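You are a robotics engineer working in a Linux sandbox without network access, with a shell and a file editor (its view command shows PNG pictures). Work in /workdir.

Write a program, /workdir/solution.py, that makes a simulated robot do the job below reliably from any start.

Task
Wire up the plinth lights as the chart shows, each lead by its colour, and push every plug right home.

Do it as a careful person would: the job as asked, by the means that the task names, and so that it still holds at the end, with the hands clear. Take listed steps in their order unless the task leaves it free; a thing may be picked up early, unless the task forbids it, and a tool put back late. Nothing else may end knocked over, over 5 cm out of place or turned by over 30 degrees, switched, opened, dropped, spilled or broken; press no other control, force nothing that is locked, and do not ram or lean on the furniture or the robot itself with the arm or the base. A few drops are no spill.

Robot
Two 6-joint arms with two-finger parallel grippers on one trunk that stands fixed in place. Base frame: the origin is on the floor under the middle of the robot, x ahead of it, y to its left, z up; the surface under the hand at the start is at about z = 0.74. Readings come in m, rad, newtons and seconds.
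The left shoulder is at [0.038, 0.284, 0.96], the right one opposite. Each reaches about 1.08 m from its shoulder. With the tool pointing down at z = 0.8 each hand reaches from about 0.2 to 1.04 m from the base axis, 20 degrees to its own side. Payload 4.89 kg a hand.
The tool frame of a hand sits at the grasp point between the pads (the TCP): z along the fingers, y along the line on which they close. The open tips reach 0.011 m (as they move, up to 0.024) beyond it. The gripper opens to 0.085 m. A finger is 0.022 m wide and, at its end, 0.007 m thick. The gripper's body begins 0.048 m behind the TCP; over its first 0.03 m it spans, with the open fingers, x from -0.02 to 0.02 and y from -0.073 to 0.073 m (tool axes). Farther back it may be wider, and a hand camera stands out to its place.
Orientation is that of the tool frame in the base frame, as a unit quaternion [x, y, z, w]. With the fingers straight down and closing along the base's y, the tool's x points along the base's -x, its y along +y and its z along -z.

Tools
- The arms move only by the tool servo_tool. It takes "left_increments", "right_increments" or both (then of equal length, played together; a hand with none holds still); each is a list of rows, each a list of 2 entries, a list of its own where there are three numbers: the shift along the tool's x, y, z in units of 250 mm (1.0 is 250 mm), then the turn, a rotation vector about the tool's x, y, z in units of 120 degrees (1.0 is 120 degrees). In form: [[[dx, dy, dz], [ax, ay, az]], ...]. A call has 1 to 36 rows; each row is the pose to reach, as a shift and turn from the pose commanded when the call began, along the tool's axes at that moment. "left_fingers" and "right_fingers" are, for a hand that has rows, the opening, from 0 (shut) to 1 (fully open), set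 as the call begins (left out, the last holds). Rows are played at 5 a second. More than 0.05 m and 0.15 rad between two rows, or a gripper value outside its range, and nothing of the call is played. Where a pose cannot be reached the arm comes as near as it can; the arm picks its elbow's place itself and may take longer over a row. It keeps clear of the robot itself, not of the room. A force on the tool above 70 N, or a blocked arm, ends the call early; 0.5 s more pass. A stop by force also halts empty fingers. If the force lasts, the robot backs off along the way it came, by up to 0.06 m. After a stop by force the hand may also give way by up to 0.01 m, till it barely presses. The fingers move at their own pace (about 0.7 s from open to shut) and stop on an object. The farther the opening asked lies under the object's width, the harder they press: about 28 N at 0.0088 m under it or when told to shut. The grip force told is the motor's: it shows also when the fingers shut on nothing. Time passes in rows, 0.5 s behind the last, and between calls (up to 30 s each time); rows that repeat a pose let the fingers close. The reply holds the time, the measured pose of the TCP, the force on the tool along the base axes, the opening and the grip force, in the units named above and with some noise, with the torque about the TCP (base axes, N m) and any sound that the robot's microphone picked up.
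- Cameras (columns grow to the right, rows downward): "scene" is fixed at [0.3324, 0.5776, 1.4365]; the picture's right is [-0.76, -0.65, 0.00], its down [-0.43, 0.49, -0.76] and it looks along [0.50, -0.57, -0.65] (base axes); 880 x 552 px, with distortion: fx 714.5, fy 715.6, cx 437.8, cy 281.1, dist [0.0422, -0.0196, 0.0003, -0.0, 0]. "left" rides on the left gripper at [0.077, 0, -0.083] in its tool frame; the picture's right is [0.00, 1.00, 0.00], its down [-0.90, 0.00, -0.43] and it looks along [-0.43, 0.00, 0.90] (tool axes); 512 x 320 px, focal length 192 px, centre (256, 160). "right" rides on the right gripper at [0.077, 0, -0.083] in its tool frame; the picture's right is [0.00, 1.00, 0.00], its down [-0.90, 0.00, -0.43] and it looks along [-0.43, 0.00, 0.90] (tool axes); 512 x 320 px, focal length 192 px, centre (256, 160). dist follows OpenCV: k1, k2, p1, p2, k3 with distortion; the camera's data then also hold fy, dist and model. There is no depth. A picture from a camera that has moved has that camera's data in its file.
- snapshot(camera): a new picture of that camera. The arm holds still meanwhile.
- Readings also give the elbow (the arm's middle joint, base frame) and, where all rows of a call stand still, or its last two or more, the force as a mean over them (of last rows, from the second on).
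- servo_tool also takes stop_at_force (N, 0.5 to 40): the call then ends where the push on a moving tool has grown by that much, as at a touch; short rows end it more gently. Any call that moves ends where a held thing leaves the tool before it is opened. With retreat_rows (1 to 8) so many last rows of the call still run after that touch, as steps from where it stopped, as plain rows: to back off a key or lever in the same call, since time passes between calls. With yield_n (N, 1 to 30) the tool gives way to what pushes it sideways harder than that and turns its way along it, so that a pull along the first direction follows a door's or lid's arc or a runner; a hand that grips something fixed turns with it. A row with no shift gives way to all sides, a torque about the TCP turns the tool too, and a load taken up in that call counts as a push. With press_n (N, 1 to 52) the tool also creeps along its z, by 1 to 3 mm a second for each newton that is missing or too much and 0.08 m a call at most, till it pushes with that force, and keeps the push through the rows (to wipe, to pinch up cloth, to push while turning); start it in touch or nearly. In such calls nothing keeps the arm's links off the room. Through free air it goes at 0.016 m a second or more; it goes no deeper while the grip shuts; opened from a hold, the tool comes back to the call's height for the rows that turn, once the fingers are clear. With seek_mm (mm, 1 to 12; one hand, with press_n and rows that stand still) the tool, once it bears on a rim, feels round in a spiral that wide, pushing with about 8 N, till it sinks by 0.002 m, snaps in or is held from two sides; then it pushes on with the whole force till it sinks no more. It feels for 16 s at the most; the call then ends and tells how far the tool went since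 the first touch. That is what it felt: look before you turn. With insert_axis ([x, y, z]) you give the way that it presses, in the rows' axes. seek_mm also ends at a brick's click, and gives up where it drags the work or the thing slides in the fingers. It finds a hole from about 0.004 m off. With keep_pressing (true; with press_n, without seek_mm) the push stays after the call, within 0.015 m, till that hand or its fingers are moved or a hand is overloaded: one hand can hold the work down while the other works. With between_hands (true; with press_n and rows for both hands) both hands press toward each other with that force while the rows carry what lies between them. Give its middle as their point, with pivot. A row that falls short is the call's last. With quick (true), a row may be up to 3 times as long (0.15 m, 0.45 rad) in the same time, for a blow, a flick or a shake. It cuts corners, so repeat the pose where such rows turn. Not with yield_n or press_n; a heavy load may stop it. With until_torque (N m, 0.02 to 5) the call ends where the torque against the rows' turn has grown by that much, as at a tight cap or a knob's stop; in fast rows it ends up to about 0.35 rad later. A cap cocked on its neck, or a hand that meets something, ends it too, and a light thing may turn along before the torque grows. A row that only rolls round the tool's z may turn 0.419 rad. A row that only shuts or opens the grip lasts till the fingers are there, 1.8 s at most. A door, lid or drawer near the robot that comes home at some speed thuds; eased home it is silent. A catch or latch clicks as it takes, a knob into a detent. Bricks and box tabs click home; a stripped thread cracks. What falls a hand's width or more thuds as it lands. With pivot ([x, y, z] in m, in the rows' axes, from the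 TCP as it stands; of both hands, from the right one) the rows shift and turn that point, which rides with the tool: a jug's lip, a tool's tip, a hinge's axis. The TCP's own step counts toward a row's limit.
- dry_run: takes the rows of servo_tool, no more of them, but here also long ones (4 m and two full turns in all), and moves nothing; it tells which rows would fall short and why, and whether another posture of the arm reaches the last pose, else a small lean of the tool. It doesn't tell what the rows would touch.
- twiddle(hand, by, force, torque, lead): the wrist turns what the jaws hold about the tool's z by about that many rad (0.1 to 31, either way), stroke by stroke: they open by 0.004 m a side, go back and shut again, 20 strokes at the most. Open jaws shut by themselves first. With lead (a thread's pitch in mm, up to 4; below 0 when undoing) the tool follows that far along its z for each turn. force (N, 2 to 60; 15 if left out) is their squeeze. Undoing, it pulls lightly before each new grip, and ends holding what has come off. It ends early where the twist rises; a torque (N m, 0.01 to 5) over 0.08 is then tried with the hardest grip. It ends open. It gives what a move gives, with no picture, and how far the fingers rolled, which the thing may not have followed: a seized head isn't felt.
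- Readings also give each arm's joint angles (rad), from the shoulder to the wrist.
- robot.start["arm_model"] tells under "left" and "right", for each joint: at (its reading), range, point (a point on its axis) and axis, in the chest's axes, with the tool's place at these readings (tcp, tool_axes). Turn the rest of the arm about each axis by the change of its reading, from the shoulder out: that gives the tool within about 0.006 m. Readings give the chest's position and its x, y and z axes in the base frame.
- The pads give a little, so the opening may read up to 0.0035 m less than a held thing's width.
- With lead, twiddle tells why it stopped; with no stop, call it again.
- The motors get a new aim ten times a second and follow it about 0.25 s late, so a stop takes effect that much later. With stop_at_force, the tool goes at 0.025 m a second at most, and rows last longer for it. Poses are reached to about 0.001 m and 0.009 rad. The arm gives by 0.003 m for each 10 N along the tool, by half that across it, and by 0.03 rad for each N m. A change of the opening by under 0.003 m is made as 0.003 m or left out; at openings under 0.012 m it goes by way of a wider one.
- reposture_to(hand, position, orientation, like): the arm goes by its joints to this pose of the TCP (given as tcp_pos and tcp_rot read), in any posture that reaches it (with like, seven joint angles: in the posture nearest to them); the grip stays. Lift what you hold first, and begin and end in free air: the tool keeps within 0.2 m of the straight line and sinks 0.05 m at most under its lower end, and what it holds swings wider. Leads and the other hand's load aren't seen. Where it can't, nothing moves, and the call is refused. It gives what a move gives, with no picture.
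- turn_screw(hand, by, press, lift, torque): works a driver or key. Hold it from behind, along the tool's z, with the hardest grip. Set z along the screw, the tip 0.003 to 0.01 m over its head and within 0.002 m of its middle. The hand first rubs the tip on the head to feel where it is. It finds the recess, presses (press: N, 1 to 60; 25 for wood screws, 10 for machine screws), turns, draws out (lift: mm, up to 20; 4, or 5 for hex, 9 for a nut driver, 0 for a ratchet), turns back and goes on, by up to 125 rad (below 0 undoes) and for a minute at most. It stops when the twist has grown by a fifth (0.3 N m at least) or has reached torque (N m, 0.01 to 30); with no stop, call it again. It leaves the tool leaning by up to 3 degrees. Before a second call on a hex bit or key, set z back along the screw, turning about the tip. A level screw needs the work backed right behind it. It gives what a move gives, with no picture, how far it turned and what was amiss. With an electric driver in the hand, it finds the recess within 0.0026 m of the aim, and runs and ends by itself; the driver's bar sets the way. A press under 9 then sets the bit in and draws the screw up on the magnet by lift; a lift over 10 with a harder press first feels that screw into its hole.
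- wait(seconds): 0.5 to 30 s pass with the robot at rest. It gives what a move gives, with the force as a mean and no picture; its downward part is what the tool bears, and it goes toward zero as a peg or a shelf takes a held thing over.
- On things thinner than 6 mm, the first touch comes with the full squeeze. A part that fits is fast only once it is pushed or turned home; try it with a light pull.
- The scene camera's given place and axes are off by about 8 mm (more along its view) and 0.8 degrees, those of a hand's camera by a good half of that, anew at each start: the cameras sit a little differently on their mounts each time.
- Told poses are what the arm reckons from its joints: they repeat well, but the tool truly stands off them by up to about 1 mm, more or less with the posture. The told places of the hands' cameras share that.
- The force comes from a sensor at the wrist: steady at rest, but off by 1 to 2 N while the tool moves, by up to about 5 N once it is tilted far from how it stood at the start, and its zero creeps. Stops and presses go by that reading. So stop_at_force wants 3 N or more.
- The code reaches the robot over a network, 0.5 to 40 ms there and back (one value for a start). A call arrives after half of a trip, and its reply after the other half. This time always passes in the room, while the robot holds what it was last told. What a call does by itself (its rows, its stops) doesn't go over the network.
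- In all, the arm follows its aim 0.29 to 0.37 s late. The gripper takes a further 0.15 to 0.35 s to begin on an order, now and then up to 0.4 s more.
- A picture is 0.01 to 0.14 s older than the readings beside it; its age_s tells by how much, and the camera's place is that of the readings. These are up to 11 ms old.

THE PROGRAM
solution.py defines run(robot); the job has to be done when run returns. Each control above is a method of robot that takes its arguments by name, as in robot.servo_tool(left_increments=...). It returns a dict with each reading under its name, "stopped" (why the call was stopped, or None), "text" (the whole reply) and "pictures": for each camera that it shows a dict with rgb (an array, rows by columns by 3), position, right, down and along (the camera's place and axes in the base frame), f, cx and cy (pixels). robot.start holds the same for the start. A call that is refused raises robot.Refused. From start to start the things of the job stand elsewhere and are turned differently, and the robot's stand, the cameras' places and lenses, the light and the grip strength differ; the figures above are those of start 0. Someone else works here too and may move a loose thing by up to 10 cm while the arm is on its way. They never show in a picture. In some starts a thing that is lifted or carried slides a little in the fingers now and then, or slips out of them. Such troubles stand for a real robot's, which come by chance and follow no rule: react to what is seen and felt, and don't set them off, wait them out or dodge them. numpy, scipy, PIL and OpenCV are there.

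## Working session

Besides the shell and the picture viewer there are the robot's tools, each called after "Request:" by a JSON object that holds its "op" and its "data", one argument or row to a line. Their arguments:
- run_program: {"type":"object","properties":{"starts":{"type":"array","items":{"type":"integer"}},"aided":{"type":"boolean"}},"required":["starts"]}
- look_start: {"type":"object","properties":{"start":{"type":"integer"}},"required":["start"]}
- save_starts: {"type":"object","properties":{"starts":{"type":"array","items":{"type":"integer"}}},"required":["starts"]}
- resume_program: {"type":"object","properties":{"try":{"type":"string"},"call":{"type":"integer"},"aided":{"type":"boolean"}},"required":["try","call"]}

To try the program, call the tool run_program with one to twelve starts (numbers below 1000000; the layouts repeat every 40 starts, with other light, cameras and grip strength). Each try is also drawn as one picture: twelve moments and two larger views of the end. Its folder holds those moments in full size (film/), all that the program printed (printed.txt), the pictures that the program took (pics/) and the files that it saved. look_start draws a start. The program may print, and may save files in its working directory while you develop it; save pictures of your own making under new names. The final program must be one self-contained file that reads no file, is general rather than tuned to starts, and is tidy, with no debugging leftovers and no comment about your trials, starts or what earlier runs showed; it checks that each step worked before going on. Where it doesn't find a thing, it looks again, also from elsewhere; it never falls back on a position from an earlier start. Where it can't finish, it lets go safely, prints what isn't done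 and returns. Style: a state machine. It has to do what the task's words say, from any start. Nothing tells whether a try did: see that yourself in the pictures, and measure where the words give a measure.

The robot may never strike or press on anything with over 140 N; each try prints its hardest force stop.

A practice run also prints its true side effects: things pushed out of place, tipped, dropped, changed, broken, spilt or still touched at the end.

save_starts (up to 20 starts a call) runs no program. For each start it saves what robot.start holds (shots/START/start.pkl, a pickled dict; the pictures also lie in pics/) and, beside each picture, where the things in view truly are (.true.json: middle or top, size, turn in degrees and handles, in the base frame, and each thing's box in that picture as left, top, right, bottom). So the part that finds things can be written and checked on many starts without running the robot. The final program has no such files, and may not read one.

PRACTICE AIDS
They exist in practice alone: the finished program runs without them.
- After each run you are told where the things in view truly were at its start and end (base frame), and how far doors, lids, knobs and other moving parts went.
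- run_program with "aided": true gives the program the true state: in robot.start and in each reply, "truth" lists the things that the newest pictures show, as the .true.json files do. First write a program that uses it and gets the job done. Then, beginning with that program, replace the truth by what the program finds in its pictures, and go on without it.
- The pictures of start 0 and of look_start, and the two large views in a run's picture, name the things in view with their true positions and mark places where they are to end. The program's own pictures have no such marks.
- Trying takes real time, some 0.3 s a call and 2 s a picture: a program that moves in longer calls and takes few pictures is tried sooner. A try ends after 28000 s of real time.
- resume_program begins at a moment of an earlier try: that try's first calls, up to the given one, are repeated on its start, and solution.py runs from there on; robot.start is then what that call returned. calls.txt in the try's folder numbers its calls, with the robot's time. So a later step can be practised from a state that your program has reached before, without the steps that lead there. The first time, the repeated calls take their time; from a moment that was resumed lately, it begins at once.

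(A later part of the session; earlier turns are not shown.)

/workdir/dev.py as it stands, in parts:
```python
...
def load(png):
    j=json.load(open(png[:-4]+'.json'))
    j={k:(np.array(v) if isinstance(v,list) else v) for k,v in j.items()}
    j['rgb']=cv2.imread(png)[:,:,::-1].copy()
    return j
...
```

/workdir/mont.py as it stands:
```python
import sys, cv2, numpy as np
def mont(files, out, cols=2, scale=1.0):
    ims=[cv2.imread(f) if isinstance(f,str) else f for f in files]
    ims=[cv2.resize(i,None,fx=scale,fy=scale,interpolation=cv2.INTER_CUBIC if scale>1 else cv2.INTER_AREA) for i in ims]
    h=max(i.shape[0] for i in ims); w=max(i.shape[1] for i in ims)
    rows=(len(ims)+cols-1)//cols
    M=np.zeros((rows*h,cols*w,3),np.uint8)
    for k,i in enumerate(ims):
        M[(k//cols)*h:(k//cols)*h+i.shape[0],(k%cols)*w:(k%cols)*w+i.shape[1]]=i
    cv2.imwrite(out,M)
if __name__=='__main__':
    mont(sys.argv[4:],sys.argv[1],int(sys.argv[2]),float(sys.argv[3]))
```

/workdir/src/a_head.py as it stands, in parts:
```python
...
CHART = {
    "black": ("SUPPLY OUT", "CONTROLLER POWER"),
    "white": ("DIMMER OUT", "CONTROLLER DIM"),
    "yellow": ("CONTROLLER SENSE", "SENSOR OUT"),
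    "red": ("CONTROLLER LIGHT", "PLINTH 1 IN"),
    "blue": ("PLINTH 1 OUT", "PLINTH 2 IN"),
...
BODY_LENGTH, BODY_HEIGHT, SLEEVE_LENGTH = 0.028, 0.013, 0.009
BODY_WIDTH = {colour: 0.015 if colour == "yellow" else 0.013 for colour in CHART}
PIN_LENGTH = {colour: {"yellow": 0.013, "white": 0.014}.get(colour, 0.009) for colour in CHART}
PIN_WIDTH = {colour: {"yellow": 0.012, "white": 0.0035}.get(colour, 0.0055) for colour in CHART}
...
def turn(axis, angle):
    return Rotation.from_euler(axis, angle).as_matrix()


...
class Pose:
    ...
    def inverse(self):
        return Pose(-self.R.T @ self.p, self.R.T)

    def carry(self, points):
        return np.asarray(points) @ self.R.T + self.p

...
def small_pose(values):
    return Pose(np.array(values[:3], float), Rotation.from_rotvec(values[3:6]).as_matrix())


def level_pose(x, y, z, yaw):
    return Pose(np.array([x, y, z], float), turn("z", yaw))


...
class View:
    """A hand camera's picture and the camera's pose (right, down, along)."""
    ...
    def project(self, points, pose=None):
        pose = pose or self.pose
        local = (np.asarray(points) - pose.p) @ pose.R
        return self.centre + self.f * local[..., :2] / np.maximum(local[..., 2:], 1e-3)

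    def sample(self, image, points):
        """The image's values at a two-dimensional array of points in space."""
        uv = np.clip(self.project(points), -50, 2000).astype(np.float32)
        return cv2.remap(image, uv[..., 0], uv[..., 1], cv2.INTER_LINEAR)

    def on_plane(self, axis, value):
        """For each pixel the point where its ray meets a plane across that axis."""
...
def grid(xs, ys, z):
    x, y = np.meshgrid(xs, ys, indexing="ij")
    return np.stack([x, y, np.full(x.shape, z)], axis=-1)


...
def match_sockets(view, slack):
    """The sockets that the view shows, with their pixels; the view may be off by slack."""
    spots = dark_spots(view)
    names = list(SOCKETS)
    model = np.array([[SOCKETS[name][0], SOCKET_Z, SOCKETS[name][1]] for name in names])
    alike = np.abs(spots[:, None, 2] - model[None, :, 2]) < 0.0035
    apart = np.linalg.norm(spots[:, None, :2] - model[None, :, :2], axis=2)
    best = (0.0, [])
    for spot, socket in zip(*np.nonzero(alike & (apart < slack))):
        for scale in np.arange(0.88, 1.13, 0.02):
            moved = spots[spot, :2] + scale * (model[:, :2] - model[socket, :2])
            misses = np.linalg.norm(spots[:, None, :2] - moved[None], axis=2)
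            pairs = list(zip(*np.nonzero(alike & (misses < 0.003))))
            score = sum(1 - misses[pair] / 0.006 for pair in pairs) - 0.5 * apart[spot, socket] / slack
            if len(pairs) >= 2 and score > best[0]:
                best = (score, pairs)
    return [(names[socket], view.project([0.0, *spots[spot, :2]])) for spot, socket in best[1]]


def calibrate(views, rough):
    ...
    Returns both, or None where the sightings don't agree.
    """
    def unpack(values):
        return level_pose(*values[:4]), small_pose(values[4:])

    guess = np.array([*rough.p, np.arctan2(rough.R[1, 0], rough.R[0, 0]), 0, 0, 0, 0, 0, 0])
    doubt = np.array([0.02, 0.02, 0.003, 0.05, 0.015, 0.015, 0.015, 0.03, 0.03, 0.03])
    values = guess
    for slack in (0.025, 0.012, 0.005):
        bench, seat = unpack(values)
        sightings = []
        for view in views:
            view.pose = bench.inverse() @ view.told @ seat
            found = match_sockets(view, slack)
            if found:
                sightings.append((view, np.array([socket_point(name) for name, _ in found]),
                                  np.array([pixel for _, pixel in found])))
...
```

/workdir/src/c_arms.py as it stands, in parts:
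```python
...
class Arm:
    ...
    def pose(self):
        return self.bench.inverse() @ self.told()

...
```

View /workdir/v/a.png

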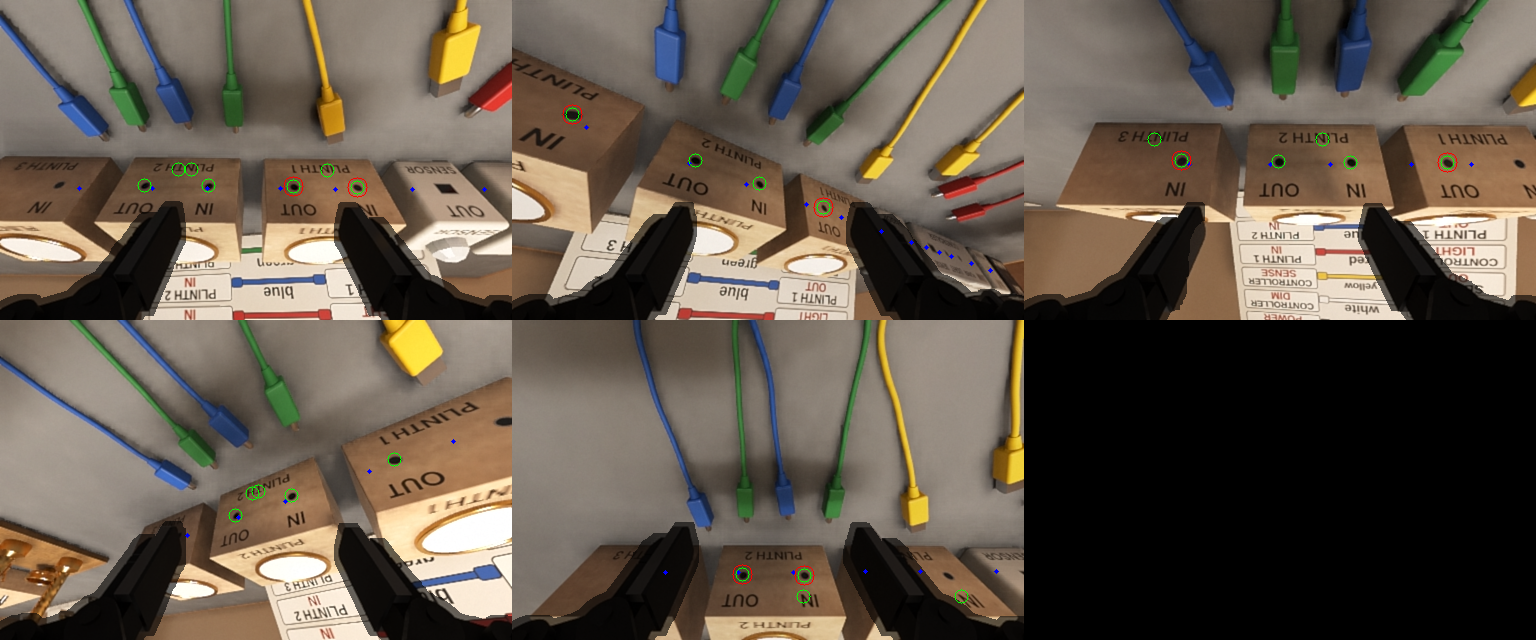

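```bash
cd /workdir; python3 - <<'E'
s=open('src/a_head.py').read()
s=s.replace("np.arange(0.88, 1.13, 0.02)","np.arange(1 - 9 * slack, 1 + 9 * slack, 0.015)")
s=s.replace("for slack in (0.025, 0.012, 0.005):","for slack in (0.035, 0.015, 0.008, 0.005):")
open('src/a_head.py','w').write(s)
E
cat > src/b_plugs.py <<'E'

# ---------------------------------------------------------------- finding leads and plugs

def ramp(values, zero, one):
    return np.clip((values - zero) / (one - zero), 0, 1).astype(np.float32)


def hue_maps(rgb, table_colour):
    """How far each pixel is red, yellow, green or blue, from 0 to 1."""
    balanced = rgb * (table_colour.mean() / table_colour)
    r, g, b = np.moveaxis(balanced, 2, 0)
    top = balanced.max(axis=2) + 10
    return {
        "red": ramp((r - np.maximum(g, b)) / top, 0.2, 0.5) * ramp((g - b) / (r - b + 1), 0.35, 0.2),
        "yellow": ramp((np.minimum(r, g) - b) / top, 0.14, 0.42) * ramp((g - b) / np.maximum(r - b, 1), 0.48, 0.6),
        "green": ramp((g - np.maximum(r, b)) / top, 0.06, 0.26),
        "blue": ramp((b - np.maximum(r, g)) / top, 0.08, 0.32),
    }


def classify(view):
    """Give the view a map for each lead's colour, and a mask of where these maps hold."""
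    if view.colours is not None:
        return
    x, y, _ = np.moveaxis(view.on_plane(2, 0.0), 2, 0)
    usable = (x < -0.002) & (view.free > 0.5)
    table = usable & (x > -0.25) & (y > -0.45) & (y < 0.37)
    rgb = cv2.GaussianBlur(view.rgb, (0, 0), 0.5)
    view.table_colour = np.median(rgb[table if table.sum() > 500 else view.free > 0.5], axis=0) + 1
    view.colours = hue_maps(rgb, view.table_colour)
    hued = cv2.dilate((sum(view.colours.values()) > 0.3).astype(np.uint8), np.ones((3, 3), np.uint8)) > 0

    balanced = rgb / view.table_colour
    tint = (balanced.max(axis=2) - balanced.min(axis=2)) / (balanced.max(axis=2) + 0.1)
    grey = rgb.mean(axis=2)
    plain = (usable & ~hued & (tint < 0.3)).astype(np.float32)
    window = 2 * int(np.clip(0.026 * view.f / max(view.pose.p[2], 0.05), 12, 45)) + 1
    for _ in range(2):
        nearby = cv2.GaussianBlur(grey * plain, (0, 0), window / 5) + 1e-6 * view.table_colour.mean()
        nearby /= cv2.GaussianBlur(plain, (0, 0), window / 5) + 1e-6
        ground = cv2.medianBlur(np.where(plain > 0, grey, nearby).astype(np.uint8), window)
        view.contrast = grey / (ground + 1.0)
        plain *= cv2.erode((np.abs(view.contrast - 1) < 0.25).astype(np.uint8), np.ones((3, 3), np.uint8))
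    neutral = ~hued & usable
    view.colours["white"] = ramp(view.contrast, 1.1, 1.6) * neutral * ramp(tint, 0.45, 0.35)
    view.colours["black"] = ramp(view.contrast, 0.9, 0.55) * neutral * ramp(tint, 0.4, 0.3)
    view.usable = usable.astype(np.float32)


def solid_map(view, colour):
    """The colour's map, with the glossy tops of black plugs filled in."""
    found = view.colours[colour]
    if colour != "black":
        return found
    size = 2 * int(0.0065 * view.f / max(view.pose.p[2], 0.05)) + 1
    closed = cv2.morphologyEx(found, cv2.MORPH_CLOSE, cv2.getStructuringElement(cv2.MORPH_ELLIPSE, (size, size)))
    return np.maximum(found, closed * ramp(view.contrast, 1.1, 0.9))


class Plan:
    """The table seen from above, pieced together from views: a map for each colour."""

    STEP = 0.0015

    def __init__(self, views, x_range, y_range):
        self.cells = grid(np.arange(*x_range, self.STEP), np.arange(*y_range, self.STEP), 0.008)
        weights = []
        for view in views:
            classify(view)
            rays = self.cells - view.pose.p
            steepness = -rays[..., 2] / np.linalg.norm(rays, axis=2)
            weights.append(view.sample(view.usable, self.cells) * np.maximum(steepness, 0.1) ** 24)
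        total = sum(weights) + 1e-12
        self.seen = (total > 1e-7).astype(np.float32)
        self.maps = {colour: (sum(weight * view.sample(solid_map(view, colour), self.cells)
                                  for view, weight in zip(views, weights)) / total).astype(np.float32)
                     for colour in CHART}

    def points(self, colour):
        return self.cells[self.maps[colour] > 0.6]

    def plugs(self, colour, count):
        """The likeliest loose plugs of this colour as (score, pose), the best first."""
        own = self.maps[colour]
        others = sum(self.maps[name] for name in CHART if name not in (colour, "black"))
        evidence = ((2 * own - 1) * (1 - 0.8 * np.clip(others, 0, 1) * (1 - own)) * self.seen).astype(np.float32)
        headings = np.radians(np.arange(-180, 180, 10))
        scores = []
        for heading in headings:
            body, cord, around = (cv2.filter2D(evidence, -1, kernel, borderType=cv2.BORDER_CONSTANT)
                                  for kernel in self._kernels(colour, heading))
            scores.append(np.minimum(0.45 * body + 0.2 * cord - 0.35 * around, body + 0.25))
        scores = np.array(scores)
        best = scores.max(axis=0) * (self.cells[..., 0] < -0.012)
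        found = []
        while len(found) < count and best.max() > 0.3:
            cell = np.unravel_index(best.argmax(), best.shape)
            x, y, _ = self.cells[cell]
            found.append((float(best[cell]), level_pose(x, y, BODY_HEIGHT / 2, headings[scores[:, *cell].argmax()])))
            best[np.linalg.norm(self.cells - self.cells[cell], axis=2) < 0.016] = 0
        return found

    def _kernels(self, colour, heading):
        offsets = np.arange(-24, 25) * self.STEP
        along, across, _ = np.moveaxis(grid(offsets, offsets, 0) @ turn("z", heading), 2, 0)
        across, half, end = np.abs(across), BODY_WIDTH[colour] / 2, BODY_LENGTH / 2
        body = (np.abs(along) < end - 0.001) & (across < half - 0.001)
        cord = (along < -end - 0.002) & (along > -end - 0.016) & (across < 0.002)
        flanks = (np.abs(along) < end) & (across > half + 0.003) & (across < half + 0.007)
        front = (along > end + 0.003) & (along < end + 0.018) & (across < half) & (across > 0.002)
        shoulders = (along < -end - 0.005) & (along > -end - 0.014) & (across > 0.0055) & (across < 0.009)
        around = flanks | front | shoulders
        return [(part / part.sum()).astype(np.float32) for part in (body, cord, around)]


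def outline_distance(corners, pixels):
    """Signed distance of the pixels from the convex outline of the corners, negative inside."""
    hull = corners[cv2.convexHull(corners.astype(np.float32), returnPoints=False)[:, 0]]
    edges = np.roll(hull, -1, axis=0) - hull
    normals = np.stack([edges[:, 1], -edges[:, 0]], axis=1) / (np.linalg.norm(edges, axis=1)[:, None] + 1e-9)
    return (pixels @ normals.T - np.sum(hull * normals, axis=1)).max(axis=1)


class PlugShape:
    """A plug's body and sleeve in its own frame: x toward the pin, origin in the body's middle."""

    ROUNDING = 0.0012

    def __init__(self, colour):
        half = np.array([BODY_LENGTH, BODY_WIDTH[colour], BODY_HEIGHT]) / 2 - self.ROUNDING
        self.body = half * np.array(list(itertools.product((-1, 1), repeat=3)))
        angles = np.arange(8) * np.pi / 4
        self.sleeve = np.array([[x, radius * np.cos(a), radius * np.sin(a)] for a in angles for x, radius in
                                ((-BODY_LENGTH / 2, 0.004), (-BODY_LENGTH / 2 - SLEEVE_LENGTH, 0.0028))])
        self.cord = np.array([-BODY_LENGTH / 2 - SLEEVE_LENGTH - 0.004, 0, 0])
        self.pin = np.array([[x, y * PIN_WIDTH[colour] / 2, z] for x in (0.015, 0.014 + PIN_LENGTH[colour])
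                             for y in (-1, 1) for z in (-0.002, 0.002)])

    def distance(self, view, pose, pixels):
        scale = view.f / ((pose.p - view.pose.p) @ view.pose.R[:, 2])
        body = outline_distance(view.project(pose.carry(self.body)), pixels) - self.ROUNDING * scale
        return np.minimum(body, outline_distance(view.project(pose.carry(self.sleeve)), pixels))

    def band(self, view, pose, colour, width):
        """The pixels along the outline that tell for or against the plug, and what they tell."""
        corners = view.project(pose.carry(np.vstack([self.body, self.sleeve])))
        low = np.clip(corners.min(axis=0) - width - 3, 0, view.grey.shape[::-1]).astype(int)
        high = np.clip(corners.max(axis=0) + width + 4, 0, view.grey.shape[::-1]).astype(int)
        pixels = np.mgrid[low[0]:high[0], low[1]:high[1]].reshape(2, -1).T
        index = (pixels[:, 1], pixels[:, 0])
        scale = view.f / ((pose.p - view.pose.p) @ view.pose.R[:, 2])
        hidden = sum(view.colours[name][index] for name in CHART if name not in (colour, "black")) > 0.4
        keep = ((np.abs(self.distance(view, pose, pixels)) < width) & (view.usable[index] > 0.5) & ~hidden
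                & (np.linalg.norm(pixels - view.project(pose.carry(self.cord)), axis=1) > 0.0065 * scale))
        if colour in ("white", "black"):
            keep &= outline_distance(view.project(pose.carry(self.pin)), pixels) > 0.5
        return pixels[keep].astype(float), solid_map(view, colour)[index][keep]


def fit_plug(views, colour, pose, doubt):
    """Fit the plug's outline to the views. doubt bounds its shifts and turns, in its own axes.

    Returns the pose and the misfit: 0 for a perfect outline, about 0.5 for none at all.
    """
    shape = PlugShape(colour)
    doubt = np.array([*doubt, 0.5])
    values, misfit = np.zeros(7), 1.0
    for width, softness in ((6.0, 1.6), (4.0, 0.8), (3.0, 0.55)):
        bands = [(view, *shape.band(view, pose @ small_pose(values), colour, width)) for view in views]
        bands = [band for band in bands if len(band[1]) > 40]
        if not bands:
            return pose, 1.0

        def errors(trial):
            placed = pose @ small_pose(trial)
            return np.concatenate([0.5 - 0.5 * np.tanh((shape.distance(view, placed, pixels) - trial[6]) / (2 * softness))
                                   - seen for view, pixels, seen in bands] + [0.5 * trial / doubt])

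        fit = least_squares(errors, values, x_scale=doubt, loss="soft_l1", f_scale=0.4, max_nfev=12, ftol=1e-3)
        values, misfit = fit.x, float(np.abs(fit.fun[:-7]).mean())
    return pose @ small_pose(values), misfit


def angles_of(pose):
    """A plug's heading, the rise of its pin and its roll."""
    heading, dip, roll = Rotation.from_matrix(pose.R).as_euler("ZYX")
    return heading, -dip, roll

E
cat src/a_head.py src/b_plugs.py src/c_arms.py src/x_collect.py > solution.py; python3 t_cal.py | tail -4; cat > t_plug.py <<'E'
import pickle,numpy as np,cv2,time
from mont import mont
import solution as S
COL=dict(black=(255,0,255),white=(255,255,255),red=(0,0,255),green=(0,200,0),blue=(255,100,0),yellow=(0,255,255))
def paint(maps):
    return np.clip(sum(maps[c][...,None]*np.array(COL[c]) for c in COL),0,255).astype(np.uint8)
def tr(t,b):
    yaw=np.radians(t['yaw']+90); off={'yel':-0.002,'whi':-0.0025}.get(t['name'][:3],0)
    return b.inverse().carry(np.array(t['centre'])+off*np.array([np.cos(yaw),np.sin(yaw),0])),yaw
if __name__=='__main__':
  ims=[]
  for s in [4,9,10,14,17,22,15,29]:
    D=pickle.load(open(f'runs/007_start{s}/views.pkl','rb'))
    V=[S.View(pic,S.Pose(**pose)) for tag,pic,pose,bench,truth in D]
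    b=S.Pose(**D[0][3]); t=time.time()
    P=S.Plan(V[:4],(-0.33,0.0),(-0.52,0.45))
    im=paint(P.maps)+(P.seen[...,None]<0.5)*np.uint8(50); out=[]
    for c in S.CHART:
        F=P.plugs(c,3); out.append(c[:3]+' '+' '.join(f'{q:.2f}' for q,_ in F))
        for q,p in F[:2]:
            a=(p.p[:2]-[-0.33,-0.52])/P.STEP; e=a+p.R[:2,0]*20
            cv2.line(im,tuple(a[::-1].astype(int).tolist()),tuple(e[::-1].astype(int).tolist()),(255,255,0),1)
    print(s,out,round(time.time()-t,1)); ims.append(im[::-1,::-1])
    for k in range(4,len(D),3):
        tag=D[k][0]; c=tag[0].split()[0]
        T=[t for t in D[k+1][4] if t['name']==tag[0] and abs(t['centre'][1]-tag[1])<0.004]
        if not T: continue
        p0,y0=tr(T[0],b); t=time.time()
        q,p=S.Plan(V[k:k+3],(p0[0]-0.05,p0[0]+0.05),(p0[1]-0.05,p0[1]+0.05)).plugs(c,1)[0]
        f,m=S.fit_plug(V[k:k+3],c,p,(0.004,0.004,0.003,0.15,0.15,0.2))
        an=np.degrees(S.angles_of(f))
        print('    ',c,round(q,2),((f.p-p0)*1000).round(1),(an-[np.degrees(y0),0,0]).round(1),round(m,3),round(time.time()-t,1))
  mont(ims,'v/a.png',2,1.4)
E
python3 t_plug.py
```

```text
15 left [905.9  49.9 740. ] [5, 5, 6, 4, 4] 0.25
15 right [906.2  49.8 740.4] [6, 4, 4, 3, 3] 0.24
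29 left [855.9  99.9 739.8] [4, 5, 6, 4, 3] 0.23
29 right [855.7 100.6 740.5] [5, 4, 5, 4, 2] 0.24
4 ['bla 0.89 0.85 0.77', 'whi 0.95 0.92 0.70', 'yel 0.96 0.94 0.69', 'red 0.98 0.96 0.79', 'blu 0.96 0.96 0.70', 'gre 0.98 0.97 0.76'] 3.6
     white 0.96 [-0.5 -0.3  4.2] [ 0.5  4.  15.4] 0.162 0.3
     black 0.9 [ 1.9 -0.4 -5.2] [ 0.8 -4.9 -0.9] 0.131 0.4
     white 0.94 [-0.4 -0.6  3.8] [ 0.9 -2.7 17.2] 0.157 0.4
     black 0.92 [ 2.4 -0.4 -5.6] [ 0.8 -5.2 -0.5] 0.139 0.4
9 ['bla 0.91 0.90 0.89', 'whi 0.96 0.93 0.71', 'yel 0.91 0.90 0.61', 'red 0.98 0.93 0.77', 'blu 0.98 0.96 0.73', 'gre 0.99 0.99 0.71'] 3.5
     white 0.95 [-0.3 -0.1  5.3] [ -0.7   3.7 -17.2] 0.156 0.3
     white 0.96 [-0.2  0.7  4.1] [ 0.2  3.  10.5] 0.147 0.3
     black 0.92 [ 2.  -0.4 -4.3] [ 0.6 -4.7 -3.5] 0.152 0.4
     black 0.84 [ 2.6  0.1 -3.8] [-1.1 -6.6 -4. ] 0.17 0.4
10 ['bla 0.86 0.69 0.69', 'whi 0.98 0.96 0.73', 'yel 0.89 0.87 0.63', 'red 0.98 0.95 0.77', 'blu 0.98 0.97 0.72', 'gre 0.96 0.95 0.76'] 3.6
     white 0.96 [-0.2 -0.5  3.8] [-0.6  3.8  8.5] 0.157 0.4
     black 0.87 [ 1.7 -1.3 -4.9] [-3.  -0.6 -0.6] 0.143 0.4
     white 0.98 [-0.5 -0.8  4.3] [ -1.4  -1.  -14.7] 0.154 0.3
     black 0.9 [ 1.6 -0.2 -5.4] [-0.2 -6.4  1.1] 0.136 0.4
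14 ['bla 0.90 0.90 0.88', 'whi 0.96 0.96 0.69', 'yel 0.94 0.94 0.67', 'red 0.98 0.93 0.75', 'blu 0.99 0.98 0.74', 'gre 0.95 0.95 0.75'] 3.6
     white 0.98 [-0.4  0.2  3.9] [ 1.   1.6 19.3] 0.153 0.3
     white 0.98 [-0.7  0.6  4.3] [ 0.7  1.7 21.6] 0.153 0.3
     black 0.88 [ 2.2  0.5 -6.3] [ 0.7 -9.6 -2.9] 0.132 0.4
     black 0.91 [ 1.8  0.9 -6.1] [ 0.4 -7.6 -1.9] 0.143 0.4
17 ['bla 0.89 0.86 0.86', 'whi 0.97 0.94 0.65', 'yel 0.95 0.93 0.67', 'red 0.97 0.96 0.75', 'blu 0.98 0.98 0.76', 'gre 0.98 0.97 0.71'] 3.5
     white 0.95 [-0.8 -0.9  4. ] [ -1.4  -0.8 -16.8] 0.156 0.3
     white 0.96 [-0.2 -0.2  3.3] [-0.  -0.4  8.2] 0.162 0.3
     black 0.9 [ 1.5  0.  -5.9] [-1.5 -5.6 -2.8] 0.145 0.4
     black 0.9 [ 1.7 -0.3 -5.9] [-0.3 -7.5 -3.2] 0.147 0.4
22 ['bla 0.88 0.86 0.85', 'whi 0.98 0.97 0.72', 'yel 0.97 0.94 0.70', 'red 0.96 0.94 0.75', 'blu 0.96 0.94 0.71', 'gre 0.98 0.97 0.70'] 3.4
     white 0.99 [-0.7 -0.1  3.1] [-0.2 -1.2 12.8] 0.15 0.3
     white 0.98 [-0.9  0.2  3.6] [ 0.2 -1.5 16.5] 0.149 0.3
     black 0.75 [ 1.2  1.2 -4.7] [ 0.9 -2.6  2.6] 0.151 0.3
     black 0.81 [ 0.8  0.6 -5.5] [-0.5 -2.5  1.1] 0.145 0.4
15 ['bla 0.87 0.86 0.85', 'whi 0.99 0.95 0.72', 'yel 0.76 0.59 0.58', 'red 0.95 0.87 0.73', 'blu 0.88 0.69 0.66', 'gre 0.97 0.76 0.66'] 3.4
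     white 0.95 [-0.6  0.3  3.9] [ 0.4 -0.7 14.6] 0.145 0.3
     white 0.96 [-0.6  0.   4.6] [ 0.6 -1.1 15.5] 0.149 0.3
     black 0.91 [ 1.6  1.1 -5.7] [-1.  -2.   3.5] 0.137 0.4
     black 0.91 [ 0.8  0.4 -6.1] [-1.2 -3.5  3.8] 0.143 0.4
29 ['bla 0.92 0.89 0.86', 'whi 0.98 0.94 0.70', 'yel 0.96 0.95 0.68', 'red 0.96 0.94 0.73', 'blu 0.96 0.92 0.72', 'gre 0.97 0.93 0.69'] 3.4
     white 0.97 [-1.3 -0.4  4.3] [ 0.8 -1.1 16.4] 0.146 0.3
     black 0.86 [ 1.8  0.5 -6. ] [ 0.4 -5.7 -0.4] 0.153 0.3
     white 0.97 [-1.4 -1.1  4.2] [ -0.4  -0.5 -12.9] 0.158 0.3
     black 0.93 [ 2.6  0.5 -6.5] [ 0.6 -7.4 -1. ] 0.154 0.4/workdir/solution.py:309: RuntimeWarning: divide by zero encountered in divide
  "red": ramp((r - np.maximum(g, b)) / top, 0.2, 0.5) * ramp((g - b) / (r - b + 1), 0.35, 0.2),
```

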